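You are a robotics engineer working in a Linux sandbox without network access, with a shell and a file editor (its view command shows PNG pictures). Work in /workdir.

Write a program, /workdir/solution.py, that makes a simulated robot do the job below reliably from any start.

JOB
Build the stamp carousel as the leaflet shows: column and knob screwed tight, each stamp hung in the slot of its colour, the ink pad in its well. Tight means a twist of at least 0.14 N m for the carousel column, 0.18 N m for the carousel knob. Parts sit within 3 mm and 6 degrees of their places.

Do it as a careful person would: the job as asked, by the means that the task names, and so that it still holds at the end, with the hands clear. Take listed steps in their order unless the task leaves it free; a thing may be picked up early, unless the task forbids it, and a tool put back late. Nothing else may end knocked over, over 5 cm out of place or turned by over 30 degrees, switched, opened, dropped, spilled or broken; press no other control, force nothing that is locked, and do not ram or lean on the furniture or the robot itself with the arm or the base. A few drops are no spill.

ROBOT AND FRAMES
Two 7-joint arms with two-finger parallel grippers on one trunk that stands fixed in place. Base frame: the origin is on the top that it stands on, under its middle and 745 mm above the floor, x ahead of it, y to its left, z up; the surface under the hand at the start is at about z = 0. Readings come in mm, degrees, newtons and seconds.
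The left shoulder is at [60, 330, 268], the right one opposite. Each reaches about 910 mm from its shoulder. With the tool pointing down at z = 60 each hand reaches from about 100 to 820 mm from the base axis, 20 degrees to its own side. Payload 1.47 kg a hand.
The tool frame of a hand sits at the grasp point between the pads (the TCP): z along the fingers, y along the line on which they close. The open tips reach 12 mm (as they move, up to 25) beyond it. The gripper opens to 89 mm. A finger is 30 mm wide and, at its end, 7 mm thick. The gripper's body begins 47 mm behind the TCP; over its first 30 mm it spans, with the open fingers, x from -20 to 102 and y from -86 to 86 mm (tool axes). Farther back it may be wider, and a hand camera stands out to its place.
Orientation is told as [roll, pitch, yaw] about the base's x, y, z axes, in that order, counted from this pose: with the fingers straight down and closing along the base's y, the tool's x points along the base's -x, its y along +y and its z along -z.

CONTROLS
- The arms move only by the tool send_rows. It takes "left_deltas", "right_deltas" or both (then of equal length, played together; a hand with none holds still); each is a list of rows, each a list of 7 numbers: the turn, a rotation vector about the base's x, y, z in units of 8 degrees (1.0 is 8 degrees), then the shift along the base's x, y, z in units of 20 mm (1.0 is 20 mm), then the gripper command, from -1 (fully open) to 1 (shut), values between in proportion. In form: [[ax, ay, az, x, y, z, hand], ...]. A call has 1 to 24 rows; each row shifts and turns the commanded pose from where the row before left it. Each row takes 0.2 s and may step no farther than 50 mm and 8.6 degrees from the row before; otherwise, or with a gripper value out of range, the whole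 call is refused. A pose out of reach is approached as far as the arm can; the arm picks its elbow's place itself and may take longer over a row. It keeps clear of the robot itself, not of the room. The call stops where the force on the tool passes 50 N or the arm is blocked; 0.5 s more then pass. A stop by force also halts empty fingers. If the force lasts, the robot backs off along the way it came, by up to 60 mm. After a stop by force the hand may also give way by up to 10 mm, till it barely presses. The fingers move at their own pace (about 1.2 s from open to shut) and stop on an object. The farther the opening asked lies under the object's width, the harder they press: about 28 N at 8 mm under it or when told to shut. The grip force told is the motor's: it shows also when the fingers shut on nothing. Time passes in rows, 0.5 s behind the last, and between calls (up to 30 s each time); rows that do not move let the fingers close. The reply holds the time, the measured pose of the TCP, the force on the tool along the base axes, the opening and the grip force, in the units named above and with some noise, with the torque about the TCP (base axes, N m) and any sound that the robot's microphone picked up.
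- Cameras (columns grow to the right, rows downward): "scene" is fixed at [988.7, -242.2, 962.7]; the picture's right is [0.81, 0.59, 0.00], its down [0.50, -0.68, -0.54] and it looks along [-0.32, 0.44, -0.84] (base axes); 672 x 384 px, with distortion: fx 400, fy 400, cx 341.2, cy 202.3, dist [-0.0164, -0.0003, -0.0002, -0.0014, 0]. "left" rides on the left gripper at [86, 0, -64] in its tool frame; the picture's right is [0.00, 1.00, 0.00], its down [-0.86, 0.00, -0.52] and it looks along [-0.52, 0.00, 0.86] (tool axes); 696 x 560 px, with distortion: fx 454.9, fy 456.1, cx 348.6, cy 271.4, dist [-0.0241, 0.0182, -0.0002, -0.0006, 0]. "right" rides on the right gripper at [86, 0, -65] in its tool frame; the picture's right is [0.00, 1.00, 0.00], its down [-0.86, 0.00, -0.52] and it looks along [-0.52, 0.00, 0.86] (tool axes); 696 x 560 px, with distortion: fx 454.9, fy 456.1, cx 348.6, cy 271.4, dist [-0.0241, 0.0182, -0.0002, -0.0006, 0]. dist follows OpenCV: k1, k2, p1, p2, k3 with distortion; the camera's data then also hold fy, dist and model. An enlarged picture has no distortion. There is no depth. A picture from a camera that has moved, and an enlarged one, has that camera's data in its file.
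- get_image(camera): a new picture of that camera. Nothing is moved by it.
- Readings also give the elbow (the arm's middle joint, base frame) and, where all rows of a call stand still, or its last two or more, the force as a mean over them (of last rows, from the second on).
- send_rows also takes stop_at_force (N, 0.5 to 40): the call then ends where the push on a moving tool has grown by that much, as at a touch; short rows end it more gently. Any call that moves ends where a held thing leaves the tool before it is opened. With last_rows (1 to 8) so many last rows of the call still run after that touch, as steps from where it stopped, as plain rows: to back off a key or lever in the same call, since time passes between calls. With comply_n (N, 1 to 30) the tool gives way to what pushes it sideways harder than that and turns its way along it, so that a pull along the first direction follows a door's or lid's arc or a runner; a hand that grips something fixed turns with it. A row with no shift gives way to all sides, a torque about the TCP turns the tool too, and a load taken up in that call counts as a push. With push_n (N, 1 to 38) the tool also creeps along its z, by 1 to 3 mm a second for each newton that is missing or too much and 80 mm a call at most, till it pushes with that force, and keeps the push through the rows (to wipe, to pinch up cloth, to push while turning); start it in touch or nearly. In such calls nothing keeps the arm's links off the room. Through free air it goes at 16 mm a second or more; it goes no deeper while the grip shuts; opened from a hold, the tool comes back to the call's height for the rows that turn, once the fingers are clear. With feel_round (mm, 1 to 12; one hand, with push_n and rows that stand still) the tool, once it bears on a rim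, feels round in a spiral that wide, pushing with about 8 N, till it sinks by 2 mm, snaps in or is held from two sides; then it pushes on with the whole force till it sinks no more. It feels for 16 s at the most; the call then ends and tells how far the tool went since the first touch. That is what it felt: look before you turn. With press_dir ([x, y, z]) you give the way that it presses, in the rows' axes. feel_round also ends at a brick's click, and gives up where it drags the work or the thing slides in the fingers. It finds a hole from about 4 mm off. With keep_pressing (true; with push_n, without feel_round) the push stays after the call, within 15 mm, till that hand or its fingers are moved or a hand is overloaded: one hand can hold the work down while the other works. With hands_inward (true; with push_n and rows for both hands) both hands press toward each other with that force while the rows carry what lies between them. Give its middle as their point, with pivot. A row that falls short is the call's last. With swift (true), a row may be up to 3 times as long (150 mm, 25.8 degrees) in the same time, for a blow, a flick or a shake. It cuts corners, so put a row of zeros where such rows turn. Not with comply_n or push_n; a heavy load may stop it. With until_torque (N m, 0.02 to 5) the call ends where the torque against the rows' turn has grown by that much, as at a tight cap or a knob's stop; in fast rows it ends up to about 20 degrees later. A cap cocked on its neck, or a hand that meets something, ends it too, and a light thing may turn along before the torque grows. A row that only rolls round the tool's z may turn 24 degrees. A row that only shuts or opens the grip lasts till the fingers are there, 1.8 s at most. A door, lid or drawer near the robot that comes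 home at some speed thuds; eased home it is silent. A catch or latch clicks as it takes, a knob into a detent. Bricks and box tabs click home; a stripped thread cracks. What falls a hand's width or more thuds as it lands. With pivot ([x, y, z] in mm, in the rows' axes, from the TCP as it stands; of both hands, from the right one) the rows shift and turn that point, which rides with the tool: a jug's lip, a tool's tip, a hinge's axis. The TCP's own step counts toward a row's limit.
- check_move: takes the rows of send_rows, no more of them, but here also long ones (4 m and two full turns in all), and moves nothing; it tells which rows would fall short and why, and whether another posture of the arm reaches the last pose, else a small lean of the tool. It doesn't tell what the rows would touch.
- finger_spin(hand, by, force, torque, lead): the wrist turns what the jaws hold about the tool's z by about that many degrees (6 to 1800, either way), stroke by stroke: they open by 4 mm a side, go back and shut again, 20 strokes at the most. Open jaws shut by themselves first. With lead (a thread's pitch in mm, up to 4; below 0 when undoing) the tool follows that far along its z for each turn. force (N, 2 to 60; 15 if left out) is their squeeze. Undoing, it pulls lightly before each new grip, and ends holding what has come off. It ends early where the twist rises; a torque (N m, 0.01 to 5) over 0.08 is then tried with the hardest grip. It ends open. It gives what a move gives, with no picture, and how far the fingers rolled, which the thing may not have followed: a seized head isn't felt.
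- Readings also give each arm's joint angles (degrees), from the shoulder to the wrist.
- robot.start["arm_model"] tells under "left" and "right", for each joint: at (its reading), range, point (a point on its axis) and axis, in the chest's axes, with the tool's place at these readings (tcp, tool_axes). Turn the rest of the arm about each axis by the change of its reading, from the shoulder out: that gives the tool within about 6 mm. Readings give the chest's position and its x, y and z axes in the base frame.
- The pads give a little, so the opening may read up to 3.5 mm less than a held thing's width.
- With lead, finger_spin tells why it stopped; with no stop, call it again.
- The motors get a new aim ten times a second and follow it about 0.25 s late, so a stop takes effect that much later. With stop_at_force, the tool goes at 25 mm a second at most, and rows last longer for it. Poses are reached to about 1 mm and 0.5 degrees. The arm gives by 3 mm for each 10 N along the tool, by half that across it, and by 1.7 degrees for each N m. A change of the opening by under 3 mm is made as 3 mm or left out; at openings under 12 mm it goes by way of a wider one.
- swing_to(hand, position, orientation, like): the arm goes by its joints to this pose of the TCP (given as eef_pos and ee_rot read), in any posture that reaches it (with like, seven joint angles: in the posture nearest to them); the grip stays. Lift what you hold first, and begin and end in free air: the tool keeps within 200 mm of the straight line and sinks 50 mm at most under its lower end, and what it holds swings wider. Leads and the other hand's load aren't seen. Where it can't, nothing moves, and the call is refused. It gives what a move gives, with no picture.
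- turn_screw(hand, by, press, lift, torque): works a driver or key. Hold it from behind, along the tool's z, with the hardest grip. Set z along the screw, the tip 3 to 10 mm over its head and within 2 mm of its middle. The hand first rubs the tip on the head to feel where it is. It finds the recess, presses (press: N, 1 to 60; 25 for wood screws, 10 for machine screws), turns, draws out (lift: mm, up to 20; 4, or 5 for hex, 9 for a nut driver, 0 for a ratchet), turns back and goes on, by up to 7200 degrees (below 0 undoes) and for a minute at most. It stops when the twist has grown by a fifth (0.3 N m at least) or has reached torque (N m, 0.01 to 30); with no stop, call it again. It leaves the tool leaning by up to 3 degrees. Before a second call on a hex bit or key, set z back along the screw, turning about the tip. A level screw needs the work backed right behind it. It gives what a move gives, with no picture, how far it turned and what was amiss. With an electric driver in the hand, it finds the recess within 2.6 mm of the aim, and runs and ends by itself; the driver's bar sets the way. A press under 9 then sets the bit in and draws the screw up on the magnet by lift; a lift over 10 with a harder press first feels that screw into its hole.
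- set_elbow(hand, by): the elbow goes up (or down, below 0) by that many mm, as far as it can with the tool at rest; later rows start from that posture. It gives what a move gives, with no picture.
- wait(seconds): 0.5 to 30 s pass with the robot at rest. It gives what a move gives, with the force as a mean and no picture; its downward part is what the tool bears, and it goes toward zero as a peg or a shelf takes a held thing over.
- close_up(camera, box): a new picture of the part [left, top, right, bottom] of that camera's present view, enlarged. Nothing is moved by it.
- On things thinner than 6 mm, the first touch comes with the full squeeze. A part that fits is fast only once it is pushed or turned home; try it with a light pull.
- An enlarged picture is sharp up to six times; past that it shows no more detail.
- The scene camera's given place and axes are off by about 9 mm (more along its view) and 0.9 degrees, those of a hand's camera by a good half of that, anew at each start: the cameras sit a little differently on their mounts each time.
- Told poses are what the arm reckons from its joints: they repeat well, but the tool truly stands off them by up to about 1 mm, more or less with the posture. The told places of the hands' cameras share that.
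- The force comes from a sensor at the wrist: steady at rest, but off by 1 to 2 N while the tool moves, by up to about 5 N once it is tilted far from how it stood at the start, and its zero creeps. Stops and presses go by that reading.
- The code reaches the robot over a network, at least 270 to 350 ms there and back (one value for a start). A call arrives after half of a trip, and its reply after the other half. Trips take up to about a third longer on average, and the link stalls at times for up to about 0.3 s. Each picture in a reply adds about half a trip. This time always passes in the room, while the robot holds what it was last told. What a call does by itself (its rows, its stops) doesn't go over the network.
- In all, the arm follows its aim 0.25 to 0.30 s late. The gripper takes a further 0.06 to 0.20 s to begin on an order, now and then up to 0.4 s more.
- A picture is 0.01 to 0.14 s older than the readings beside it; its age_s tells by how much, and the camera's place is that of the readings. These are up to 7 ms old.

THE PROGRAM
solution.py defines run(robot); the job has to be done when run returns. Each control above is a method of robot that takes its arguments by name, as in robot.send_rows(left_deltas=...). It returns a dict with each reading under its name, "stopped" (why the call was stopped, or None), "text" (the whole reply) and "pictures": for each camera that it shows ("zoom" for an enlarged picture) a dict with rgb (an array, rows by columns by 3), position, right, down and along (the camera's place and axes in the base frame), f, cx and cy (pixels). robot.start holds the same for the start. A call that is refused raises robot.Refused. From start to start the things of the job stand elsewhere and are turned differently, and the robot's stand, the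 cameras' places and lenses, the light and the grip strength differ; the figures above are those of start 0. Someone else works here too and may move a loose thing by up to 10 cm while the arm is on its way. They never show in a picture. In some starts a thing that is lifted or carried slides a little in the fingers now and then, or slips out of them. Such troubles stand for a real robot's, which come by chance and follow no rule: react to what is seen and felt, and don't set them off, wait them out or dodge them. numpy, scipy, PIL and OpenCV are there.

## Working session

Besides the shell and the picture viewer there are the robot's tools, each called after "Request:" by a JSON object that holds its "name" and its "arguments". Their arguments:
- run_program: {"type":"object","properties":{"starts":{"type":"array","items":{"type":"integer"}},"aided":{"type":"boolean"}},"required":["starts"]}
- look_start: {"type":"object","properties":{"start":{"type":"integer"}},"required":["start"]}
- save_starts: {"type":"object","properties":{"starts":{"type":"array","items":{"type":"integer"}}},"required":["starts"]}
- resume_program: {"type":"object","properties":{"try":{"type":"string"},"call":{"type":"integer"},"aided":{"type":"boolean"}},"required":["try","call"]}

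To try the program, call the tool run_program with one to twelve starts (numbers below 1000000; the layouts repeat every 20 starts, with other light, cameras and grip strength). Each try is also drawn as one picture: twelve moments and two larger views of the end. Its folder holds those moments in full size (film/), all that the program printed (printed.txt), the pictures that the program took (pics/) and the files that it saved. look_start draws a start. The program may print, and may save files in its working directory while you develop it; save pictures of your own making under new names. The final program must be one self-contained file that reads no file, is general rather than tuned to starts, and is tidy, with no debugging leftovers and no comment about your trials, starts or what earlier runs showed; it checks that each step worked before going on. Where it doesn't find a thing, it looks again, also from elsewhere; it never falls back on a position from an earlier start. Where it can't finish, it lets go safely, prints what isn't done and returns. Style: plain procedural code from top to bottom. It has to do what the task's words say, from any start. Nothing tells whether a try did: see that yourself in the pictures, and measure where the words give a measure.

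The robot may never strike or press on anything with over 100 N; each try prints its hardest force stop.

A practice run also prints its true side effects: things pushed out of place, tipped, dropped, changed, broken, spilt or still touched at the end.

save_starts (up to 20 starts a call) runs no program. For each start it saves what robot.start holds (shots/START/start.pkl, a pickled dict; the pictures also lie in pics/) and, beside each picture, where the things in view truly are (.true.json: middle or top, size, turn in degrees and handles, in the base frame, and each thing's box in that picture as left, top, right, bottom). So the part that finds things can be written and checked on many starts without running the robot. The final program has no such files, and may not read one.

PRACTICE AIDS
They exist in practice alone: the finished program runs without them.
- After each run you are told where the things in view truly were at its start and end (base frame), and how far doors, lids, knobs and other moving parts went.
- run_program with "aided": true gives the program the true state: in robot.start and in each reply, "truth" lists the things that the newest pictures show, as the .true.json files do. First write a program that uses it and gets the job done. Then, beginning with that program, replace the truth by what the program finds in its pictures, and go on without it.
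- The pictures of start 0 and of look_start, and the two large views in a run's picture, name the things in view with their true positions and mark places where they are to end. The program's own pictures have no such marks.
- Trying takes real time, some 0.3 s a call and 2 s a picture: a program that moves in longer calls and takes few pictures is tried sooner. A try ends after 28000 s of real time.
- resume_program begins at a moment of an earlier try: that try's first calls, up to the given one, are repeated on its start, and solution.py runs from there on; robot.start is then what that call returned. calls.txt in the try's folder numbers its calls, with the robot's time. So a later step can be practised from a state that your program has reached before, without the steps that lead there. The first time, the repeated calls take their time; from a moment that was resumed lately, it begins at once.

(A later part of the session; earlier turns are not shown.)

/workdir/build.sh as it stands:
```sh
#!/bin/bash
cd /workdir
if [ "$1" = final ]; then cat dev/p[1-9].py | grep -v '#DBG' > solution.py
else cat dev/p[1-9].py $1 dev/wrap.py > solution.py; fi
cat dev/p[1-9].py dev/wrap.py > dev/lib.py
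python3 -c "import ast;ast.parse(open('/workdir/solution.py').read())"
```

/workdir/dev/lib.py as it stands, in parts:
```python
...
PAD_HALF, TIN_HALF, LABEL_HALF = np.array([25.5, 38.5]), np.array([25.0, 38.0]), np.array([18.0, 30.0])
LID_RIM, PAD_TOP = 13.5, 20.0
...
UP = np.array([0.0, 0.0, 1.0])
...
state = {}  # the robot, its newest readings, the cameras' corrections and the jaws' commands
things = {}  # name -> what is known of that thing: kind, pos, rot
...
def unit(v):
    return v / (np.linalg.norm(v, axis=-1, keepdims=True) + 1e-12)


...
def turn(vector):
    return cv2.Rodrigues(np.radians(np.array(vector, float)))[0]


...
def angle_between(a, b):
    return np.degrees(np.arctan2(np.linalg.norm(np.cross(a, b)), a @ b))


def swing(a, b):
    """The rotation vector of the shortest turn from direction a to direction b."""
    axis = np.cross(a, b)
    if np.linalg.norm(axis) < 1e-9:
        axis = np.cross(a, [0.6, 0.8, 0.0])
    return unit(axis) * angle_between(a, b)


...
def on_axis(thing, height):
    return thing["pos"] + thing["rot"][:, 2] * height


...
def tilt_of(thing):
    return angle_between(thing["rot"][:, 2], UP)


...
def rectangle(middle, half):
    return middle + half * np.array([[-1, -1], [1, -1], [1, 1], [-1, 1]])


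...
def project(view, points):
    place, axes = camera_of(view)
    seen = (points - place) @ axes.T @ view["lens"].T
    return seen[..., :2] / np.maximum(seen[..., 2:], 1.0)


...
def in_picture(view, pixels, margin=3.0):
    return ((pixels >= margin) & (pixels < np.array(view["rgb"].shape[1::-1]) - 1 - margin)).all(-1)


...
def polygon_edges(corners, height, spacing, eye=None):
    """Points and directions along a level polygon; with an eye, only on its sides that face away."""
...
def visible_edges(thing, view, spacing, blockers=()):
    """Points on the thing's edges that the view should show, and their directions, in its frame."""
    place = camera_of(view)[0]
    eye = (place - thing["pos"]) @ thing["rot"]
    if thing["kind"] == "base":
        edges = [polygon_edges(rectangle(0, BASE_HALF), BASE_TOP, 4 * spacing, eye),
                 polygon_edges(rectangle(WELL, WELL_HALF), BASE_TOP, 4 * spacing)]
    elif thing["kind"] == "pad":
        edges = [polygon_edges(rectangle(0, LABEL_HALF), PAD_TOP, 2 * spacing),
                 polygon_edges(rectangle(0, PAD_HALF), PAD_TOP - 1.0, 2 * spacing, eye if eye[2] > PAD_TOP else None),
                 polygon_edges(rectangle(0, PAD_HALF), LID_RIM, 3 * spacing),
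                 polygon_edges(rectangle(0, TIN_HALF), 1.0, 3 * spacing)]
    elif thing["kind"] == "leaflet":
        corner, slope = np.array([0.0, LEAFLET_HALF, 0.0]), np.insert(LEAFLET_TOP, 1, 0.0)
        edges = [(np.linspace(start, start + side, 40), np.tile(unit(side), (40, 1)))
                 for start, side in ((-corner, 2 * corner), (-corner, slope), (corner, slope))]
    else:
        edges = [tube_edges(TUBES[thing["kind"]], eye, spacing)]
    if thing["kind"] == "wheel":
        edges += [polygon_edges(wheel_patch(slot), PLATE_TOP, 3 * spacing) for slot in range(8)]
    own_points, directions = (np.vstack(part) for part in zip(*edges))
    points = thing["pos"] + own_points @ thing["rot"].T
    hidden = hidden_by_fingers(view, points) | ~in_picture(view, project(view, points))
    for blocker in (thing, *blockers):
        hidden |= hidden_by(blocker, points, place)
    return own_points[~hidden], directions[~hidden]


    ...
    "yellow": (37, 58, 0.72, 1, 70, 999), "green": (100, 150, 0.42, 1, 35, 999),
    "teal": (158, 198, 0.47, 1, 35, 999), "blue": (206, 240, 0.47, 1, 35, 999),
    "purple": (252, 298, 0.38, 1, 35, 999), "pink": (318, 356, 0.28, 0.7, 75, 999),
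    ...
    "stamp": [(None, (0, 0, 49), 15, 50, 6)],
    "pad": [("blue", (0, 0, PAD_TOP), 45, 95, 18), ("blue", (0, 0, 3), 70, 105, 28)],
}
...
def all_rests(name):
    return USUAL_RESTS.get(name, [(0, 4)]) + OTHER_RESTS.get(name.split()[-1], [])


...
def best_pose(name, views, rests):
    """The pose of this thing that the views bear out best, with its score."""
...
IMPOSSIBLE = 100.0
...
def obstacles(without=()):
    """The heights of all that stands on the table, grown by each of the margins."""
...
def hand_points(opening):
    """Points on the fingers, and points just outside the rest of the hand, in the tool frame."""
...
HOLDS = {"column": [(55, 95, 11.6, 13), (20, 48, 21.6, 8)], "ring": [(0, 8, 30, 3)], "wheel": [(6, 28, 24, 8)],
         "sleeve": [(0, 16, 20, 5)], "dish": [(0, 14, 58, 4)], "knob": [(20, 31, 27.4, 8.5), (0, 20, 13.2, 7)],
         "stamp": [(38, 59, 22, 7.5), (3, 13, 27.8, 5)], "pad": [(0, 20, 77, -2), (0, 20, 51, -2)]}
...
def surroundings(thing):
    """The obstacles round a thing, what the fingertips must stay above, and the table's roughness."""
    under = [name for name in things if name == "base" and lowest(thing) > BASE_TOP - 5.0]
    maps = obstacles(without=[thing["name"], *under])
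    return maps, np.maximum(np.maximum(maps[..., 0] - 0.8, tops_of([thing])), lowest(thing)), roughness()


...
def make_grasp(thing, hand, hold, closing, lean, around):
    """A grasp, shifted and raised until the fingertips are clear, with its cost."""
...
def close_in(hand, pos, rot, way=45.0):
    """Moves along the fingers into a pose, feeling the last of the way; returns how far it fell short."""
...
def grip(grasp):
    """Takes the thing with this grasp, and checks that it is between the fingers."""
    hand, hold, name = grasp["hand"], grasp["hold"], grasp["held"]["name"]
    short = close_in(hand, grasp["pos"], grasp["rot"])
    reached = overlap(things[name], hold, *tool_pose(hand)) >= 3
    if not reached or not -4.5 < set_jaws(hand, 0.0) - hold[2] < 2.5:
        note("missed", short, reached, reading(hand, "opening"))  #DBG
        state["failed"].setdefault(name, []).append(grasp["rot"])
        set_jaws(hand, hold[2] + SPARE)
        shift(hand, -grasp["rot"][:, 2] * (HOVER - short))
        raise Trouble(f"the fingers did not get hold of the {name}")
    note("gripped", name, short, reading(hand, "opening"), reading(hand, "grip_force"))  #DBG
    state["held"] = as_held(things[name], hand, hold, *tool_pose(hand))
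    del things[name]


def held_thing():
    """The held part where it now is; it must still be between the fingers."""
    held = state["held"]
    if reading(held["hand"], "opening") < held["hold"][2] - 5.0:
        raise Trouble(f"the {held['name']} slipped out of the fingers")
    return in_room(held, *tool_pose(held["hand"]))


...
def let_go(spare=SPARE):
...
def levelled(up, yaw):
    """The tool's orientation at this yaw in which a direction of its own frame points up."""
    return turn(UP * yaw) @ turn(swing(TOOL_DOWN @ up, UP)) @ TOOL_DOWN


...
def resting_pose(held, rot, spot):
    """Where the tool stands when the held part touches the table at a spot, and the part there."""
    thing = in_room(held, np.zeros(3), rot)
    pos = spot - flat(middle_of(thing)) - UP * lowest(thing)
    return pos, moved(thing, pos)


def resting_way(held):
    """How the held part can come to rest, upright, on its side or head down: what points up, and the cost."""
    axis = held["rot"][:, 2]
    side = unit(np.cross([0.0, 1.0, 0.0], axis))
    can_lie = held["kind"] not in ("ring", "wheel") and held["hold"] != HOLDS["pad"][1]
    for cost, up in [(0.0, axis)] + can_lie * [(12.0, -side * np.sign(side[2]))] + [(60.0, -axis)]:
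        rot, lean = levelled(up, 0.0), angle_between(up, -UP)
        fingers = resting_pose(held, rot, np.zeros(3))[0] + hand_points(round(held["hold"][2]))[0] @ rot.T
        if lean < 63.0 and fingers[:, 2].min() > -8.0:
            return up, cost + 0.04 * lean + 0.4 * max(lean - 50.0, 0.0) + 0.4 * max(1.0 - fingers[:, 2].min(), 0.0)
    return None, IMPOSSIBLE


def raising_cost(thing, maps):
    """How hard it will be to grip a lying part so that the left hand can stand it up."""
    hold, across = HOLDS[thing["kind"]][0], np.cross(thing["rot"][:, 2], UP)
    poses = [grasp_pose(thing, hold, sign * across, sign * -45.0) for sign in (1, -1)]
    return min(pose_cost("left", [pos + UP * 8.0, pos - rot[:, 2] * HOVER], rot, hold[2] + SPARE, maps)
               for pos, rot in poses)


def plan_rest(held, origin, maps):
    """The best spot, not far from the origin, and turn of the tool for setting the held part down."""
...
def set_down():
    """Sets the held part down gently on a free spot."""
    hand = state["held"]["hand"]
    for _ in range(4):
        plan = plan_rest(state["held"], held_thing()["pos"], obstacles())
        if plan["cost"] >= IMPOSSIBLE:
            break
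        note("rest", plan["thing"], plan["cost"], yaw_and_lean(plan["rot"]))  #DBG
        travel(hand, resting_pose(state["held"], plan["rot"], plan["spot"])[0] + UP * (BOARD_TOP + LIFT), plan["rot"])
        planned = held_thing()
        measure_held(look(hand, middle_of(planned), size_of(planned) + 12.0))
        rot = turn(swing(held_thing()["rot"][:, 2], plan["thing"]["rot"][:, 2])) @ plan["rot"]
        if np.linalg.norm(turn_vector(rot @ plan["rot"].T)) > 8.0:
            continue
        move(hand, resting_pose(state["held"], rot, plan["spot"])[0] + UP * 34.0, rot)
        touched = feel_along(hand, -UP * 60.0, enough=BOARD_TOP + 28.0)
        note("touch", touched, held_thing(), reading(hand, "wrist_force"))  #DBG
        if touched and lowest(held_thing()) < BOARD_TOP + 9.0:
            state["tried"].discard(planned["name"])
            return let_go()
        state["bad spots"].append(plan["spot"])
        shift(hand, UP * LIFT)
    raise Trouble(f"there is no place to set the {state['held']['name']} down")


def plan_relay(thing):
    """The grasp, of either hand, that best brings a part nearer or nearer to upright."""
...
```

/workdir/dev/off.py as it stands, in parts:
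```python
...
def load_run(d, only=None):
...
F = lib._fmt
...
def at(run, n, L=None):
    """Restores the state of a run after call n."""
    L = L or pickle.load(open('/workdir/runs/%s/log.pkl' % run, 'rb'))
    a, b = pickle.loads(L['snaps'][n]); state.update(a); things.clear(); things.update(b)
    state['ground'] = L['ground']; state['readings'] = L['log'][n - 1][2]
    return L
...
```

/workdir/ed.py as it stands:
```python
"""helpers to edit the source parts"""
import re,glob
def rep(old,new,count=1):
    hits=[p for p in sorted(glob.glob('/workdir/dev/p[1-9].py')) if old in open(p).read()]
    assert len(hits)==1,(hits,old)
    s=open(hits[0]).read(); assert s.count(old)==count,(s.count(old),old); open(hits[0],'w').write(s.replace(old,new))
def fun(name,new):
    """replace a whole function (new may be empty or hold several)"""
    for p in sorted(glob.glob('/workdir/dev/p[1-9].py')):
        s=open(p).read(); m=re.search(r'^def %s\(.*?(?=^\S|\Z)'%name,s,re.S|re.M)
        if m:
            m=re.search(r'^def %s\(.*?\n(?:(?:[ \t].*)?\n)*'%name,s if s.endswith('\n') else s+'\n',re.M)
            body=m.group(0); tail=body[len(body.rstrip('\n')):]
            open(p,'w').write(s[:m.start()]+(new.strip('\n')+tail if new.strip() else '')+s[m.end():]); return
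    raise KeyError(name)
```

View /workdir/v/a.png

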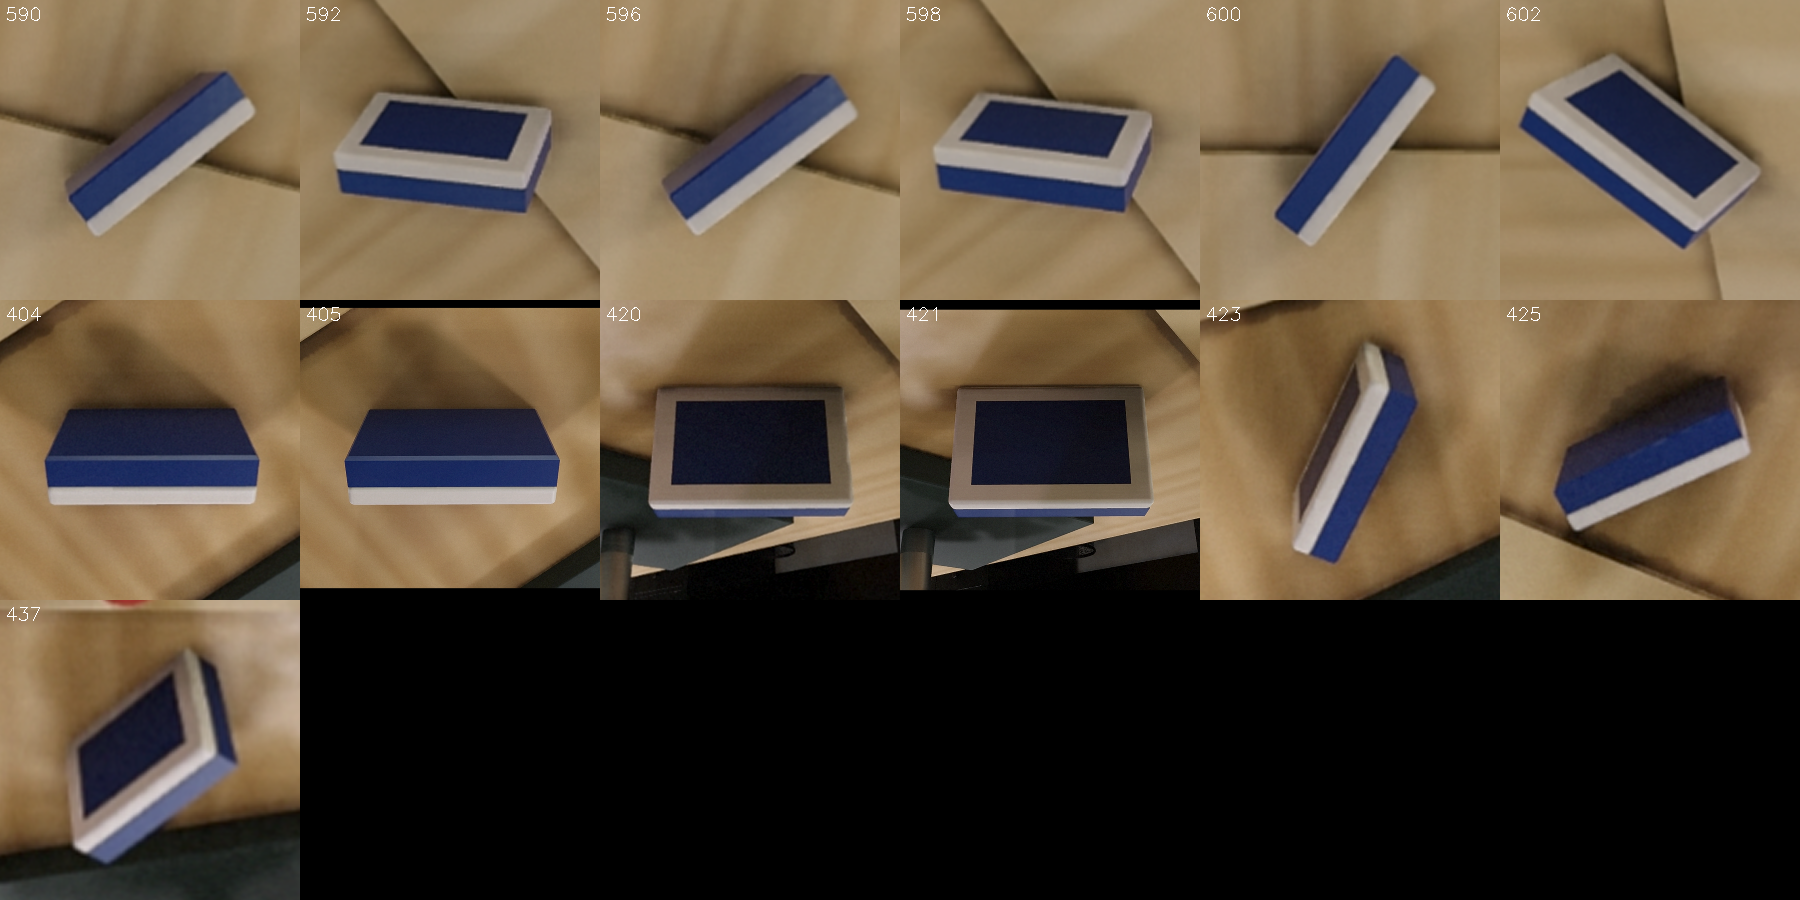

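```bash
cd /workdir && python3 - <<'E'
from ed import *
rep('''"blue": (206, 240, 0.47, 1, 35, 999)''','''"blue": (206, 248, 0.42, 1, 20, 999)''')
rep('''("blue", (0, 0, 3), 70, 105, 28)],''','''("blue", (0, 0, 3), 70, 105, 28),
            ("blue", (-25, 0, 7), 68, 100, 8), ("blue", (-8, 0, 3), 68, 110, 18)],''')
rep('''                 polygon_edges(rectangle(0, TIN_HALF), 1.0, 3 * spacing)]
''','''                 polygon_edges(rectangle(0, TIN_HALF), 1.0, 3 * spacing)]
        if 45.0 < tilt_of(thing) < 135.0:
            edges += [(np.linspace([*corner, 2.0], [*corner, PAD_TOP - 2.0], 6), np.tile(UP, (6, 1)))
                      for corner in rectangle(0, TIN_HALF)]
''')
fun('resting_way','''
def resting_way(held):
    """How the held part is best set down: which direction of the tool's frame points up, and the cost.

    It may rest upright, on its side or head down; a flat one may also be left aslant, to settle by itself.
    """
    axis = held["rot"][:, 2]
    side, slant = unit(np.cross([0.0, 1.0, 0.0], axis)), angle_between(axis, -UP) - 40.0
    ways = [(0.0, axis), (60.0, -axis)]
    if held["kind"] not in ("ring", "wheel") and held["hold"] != HOLDS["pad"][1]:
        ways.append((12.0, -side * np.sign(side[2])))
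    if held["kind"] in ("ring", "dish", "pad") and 10.0 < slant < 42.0:
        ways.append((0.12 * slant, turn(unit(swing(axis, -UP)) * slant) @ axis))
    best = (None, IMPOSSIBLE)
    for cost, up in ways:
        rot, lean = levelled(up, 0.0), angle_between(up, -UP)
        tips = (resting_pose(held, rot, np.zeros(3))[0] + hand_points(round(held["hold"][2]))[0] @ rot.T)[:, 2].min()
        if lean < 63.0 and tips > -8.0:
            cost += 0.04 * lean + 0.4 * max(lean - 50.0, 0.0) + 0.4 * max(1.0 - tips, 0.0)
            best = min(best, (up, cost), key=by_score)
    return best
''')
rep('''            state["tried"].discard(planned["name"])
            return let_go()
''','''            state["tried"].discard(planned["name"])
            if 8.0 < tilt_of(held_thing()) < 60.0:
                state["doubtful"].add(planned["name"])
            return let_go()
''')
rep('''    short = close_in(hand, grasp["pos"], grasp["rot"])
''','''    deeper = 3.0 * min(len(state["failed"].get(name, [])), 2)  # a part that was missed may lie lower than it looks
    short = close_in(hand, grasp["pos"] + grasp["rot"][:, 2] * deeper, grasp["rot"])
''')
E
./build.sh; cd dev; cat > t40.py <<'E'
from off import *
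import time
for run,ns,pn in (('031_start251',(590,592,596,598,600,602),603),('025_start11',(404,420,423,425,427,431,433,437),402),('025_start1',(302,304,306,308,310,312),298)):
    L,V,T=load_run('/workdir/runs/'+run, only=list(ns))
    for v in V:
        if v['n'] in ns:
            at(run,v['n'],L); state['doubtful'].add('pad'); state['refuted']={}
            t=next((tr for i in range(v['n']-1,len(L['log'])) for tr in (L['log'][i][3] or []) if 'pad tin' in tr['name']))
            c=np.array(t['centre'])
            if in_picture(v,project(v,c)):
                t0=time.time(); th,sc=best_pose('pad',[v],all_rests('pad')); print(run,v['n'],F(th),'%.2f'%sc,th and F(on_axis(th,10)-c),t['tilt'],'%.0fs'%(time.time()-t0))
    at(run,pn,L); th=things['pad']; print('plan',F(th))
    g=plan_relay(th); print(g and (g['hand'],g['hold'],g['lean'],round(g['cost'],1),F(plan_rest(g['held'],th['pos'],obstacles(['pad']))['thing'])))
    for sign in (1,-1): print([ (lean,round(make_grasp(th,'left',HOLDS['pad'][0],sign*th['rot'][:,1],lean,surroundings(th))['cost'],1)) for lean in (0,-15,15,-25,25,-35,35)])
E
python3 t40.py | sed 's/np.float64//g'
```

```text
031_start251 590 <pad [554.7 690.6 32.0] t81.7>-37 y-85.7> 0.53 [0.6 0.6 1.5] 80 1s
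031_start251 592 <pad [554.9 690.2 30.8] t80.1>-37 y-81.0> 0.89 [0.7 0.3 0.5] 80 1s
031_start251 596 <pad [552.9 692.1 30.8] t90.0>-38 y-128.3> 0.40 [-1.3 1.9 -1.2] 80 1s
031_start251 598 <pad [554.8 690.5 30.1] t79.7>-37 y-80.7> 0.87 [0.7 0.6 -0.1] 80 0s
031_start251 600 <pad [556.9 690.7 33.1] t74.1>-36 y-55.4> 0.74 [2.7 1.0 3.9] 80 1s
031_start251 602 <pad [554.6 690.7 30.7] t80.4>-37 y-82.6> 0.91 [0.5 0.8 0.4] 80 0s
plan <pad [554.5 690.8 30.5] t80.4>-37 y-82.6>
None
[(0, (102.8)), (-15, (103.4)), (15, (103.4)), (-25, (103.8)), (25, (103.8)), (-35, (104.2)), (35, (104.2))]
[(0, (102.8)), (-15, (103.4)), (15, (103.4)), (-25, (103.8)), (25, (103.8)), (-35, (104.2)), (35, (104.2))]
025_start11 404 <pad [501.5 378.1 25.5] t88.4>-120 y-120.0> 0.88 [0.5 -0.5 0.7] 87 1s
025_start11 420 <pad [610.6 324.8 8.2] t10.3>-28 y-142.4> 0.33 [18.2 -48.0 -7.0] 87 1s
025_start11 423 <pad [601.3 365.2 26.2] t90.0>140 y-130.1> 0.54 [-0.3 -0.4 1.2] 87 1s
025_start11 425 <pad [602.5 364.1 25.8] t90.0>143 y-127.0> 0.49 [0.5 -1.9 0.8] 87 1s
025_start11 427 <pad [603.3 364.4 26.4] t90.0>144 y-125.7> 0.54 [1.1 -1.7 1.4] 87 2s
025_start11 431 None 0.00 None 87 0s
025_start11 437 <pad [599.4 372.4 33.6] t90.0>141 y-128.8> 0.85 [-2.4 6.7 8.6] 87 1s
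plan <pad [502.0 378.8 25.9] t90.0>-121 y-30.5>
('left', (0, 20, 77, -2), -25, (2.3), '<pad [464.1 -44.3 11.1] t25.0>-120 y-120.0>')
[(0, (0.5)), (-15, (1.4)), (15, (2.0)), (-25, (6.3)), (25, (2.7)), (-35, (106.7)), (35, (2.8))]
[(0, (1.1)), (-15, (2.1)), (15, (1.9)), (-25, (2.3)), (25, (2.5)), (-35, (4.0)), (35, (3.1))]
plan <pad [233.7 -250.1 6.9] t9.4>-116 y-81.6>
None
[(0, (102.5)), (-15, (103.1)), (15, (103.1)), (-25, (103.5)), (25, (103.5)), (-35, (103.9)), (35, (103.9))]
[(0, (102.5)), (-15, (103.1)), (15, (103.1)), (-25, (103.5)), (25, (103.5)), (-35, (103.9)), (35, (103.9))]
```

```bash
cd /workdir && wc -l dev/p*.py && cat dev/t40.py
```

```text
  303 dev/p1.py
  250 dev/p2.py
  340 dev/p3.py
  145 dev/p4.py
  386 dev/p5.py
  384 dev/p6.py
  125 dev/p9.py
 1933 total
from off import *
import time
for run,ns,pn in (('031_start251',(590,592,596,598,600,602),603),('025_start11',(404,420,423,425,427,431,433,437),402),('025_start1',(302,304,306,308,310,312),298)):
    L,V,T=load_run('/workdir/runs/'+run, only=list(ns))
    for v in V:
        if v['n'] in ns:
            at(run,v['n'],L); state['doubtful'].add('pad'); state['refuted']={}
            t=next((tr for i in range(v['n']-1,len(L['log'])) for tr in (L['log'][i][3] or []) if 'pad tin' in tr['name']))
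            c=np.array(t['centre'])
            if in_picture(v,project(v,c)):
                t0=time.time(); th,sc=best_pose('pad',[v],all_rests('pad')); print(run,v['n'],F(th),'%.2f'%sc,th and F(on_axis(th,10)-c),t['tilt'],'%.0fs'%(time.time()-t0))
    at(run,pn,L); th=things['pad']; print('plan',F(th))
    g=plan_relay(th); print(g and (g['hand'],g['hold'],g['lean'],round(g['cost'],1),F(plan_rest(g['held'],th['pos'],obstacles(['pad']))['thing'])))
    for sign in (1,-1): print([ (lean,round(make_grasp(th,'left',HOLDS['pad'][0],sign*th['rot'][:,1],lean,surroundings(th))['cost'],1)) for lean in (0,-15,15,-25,25,-35,35)])
```

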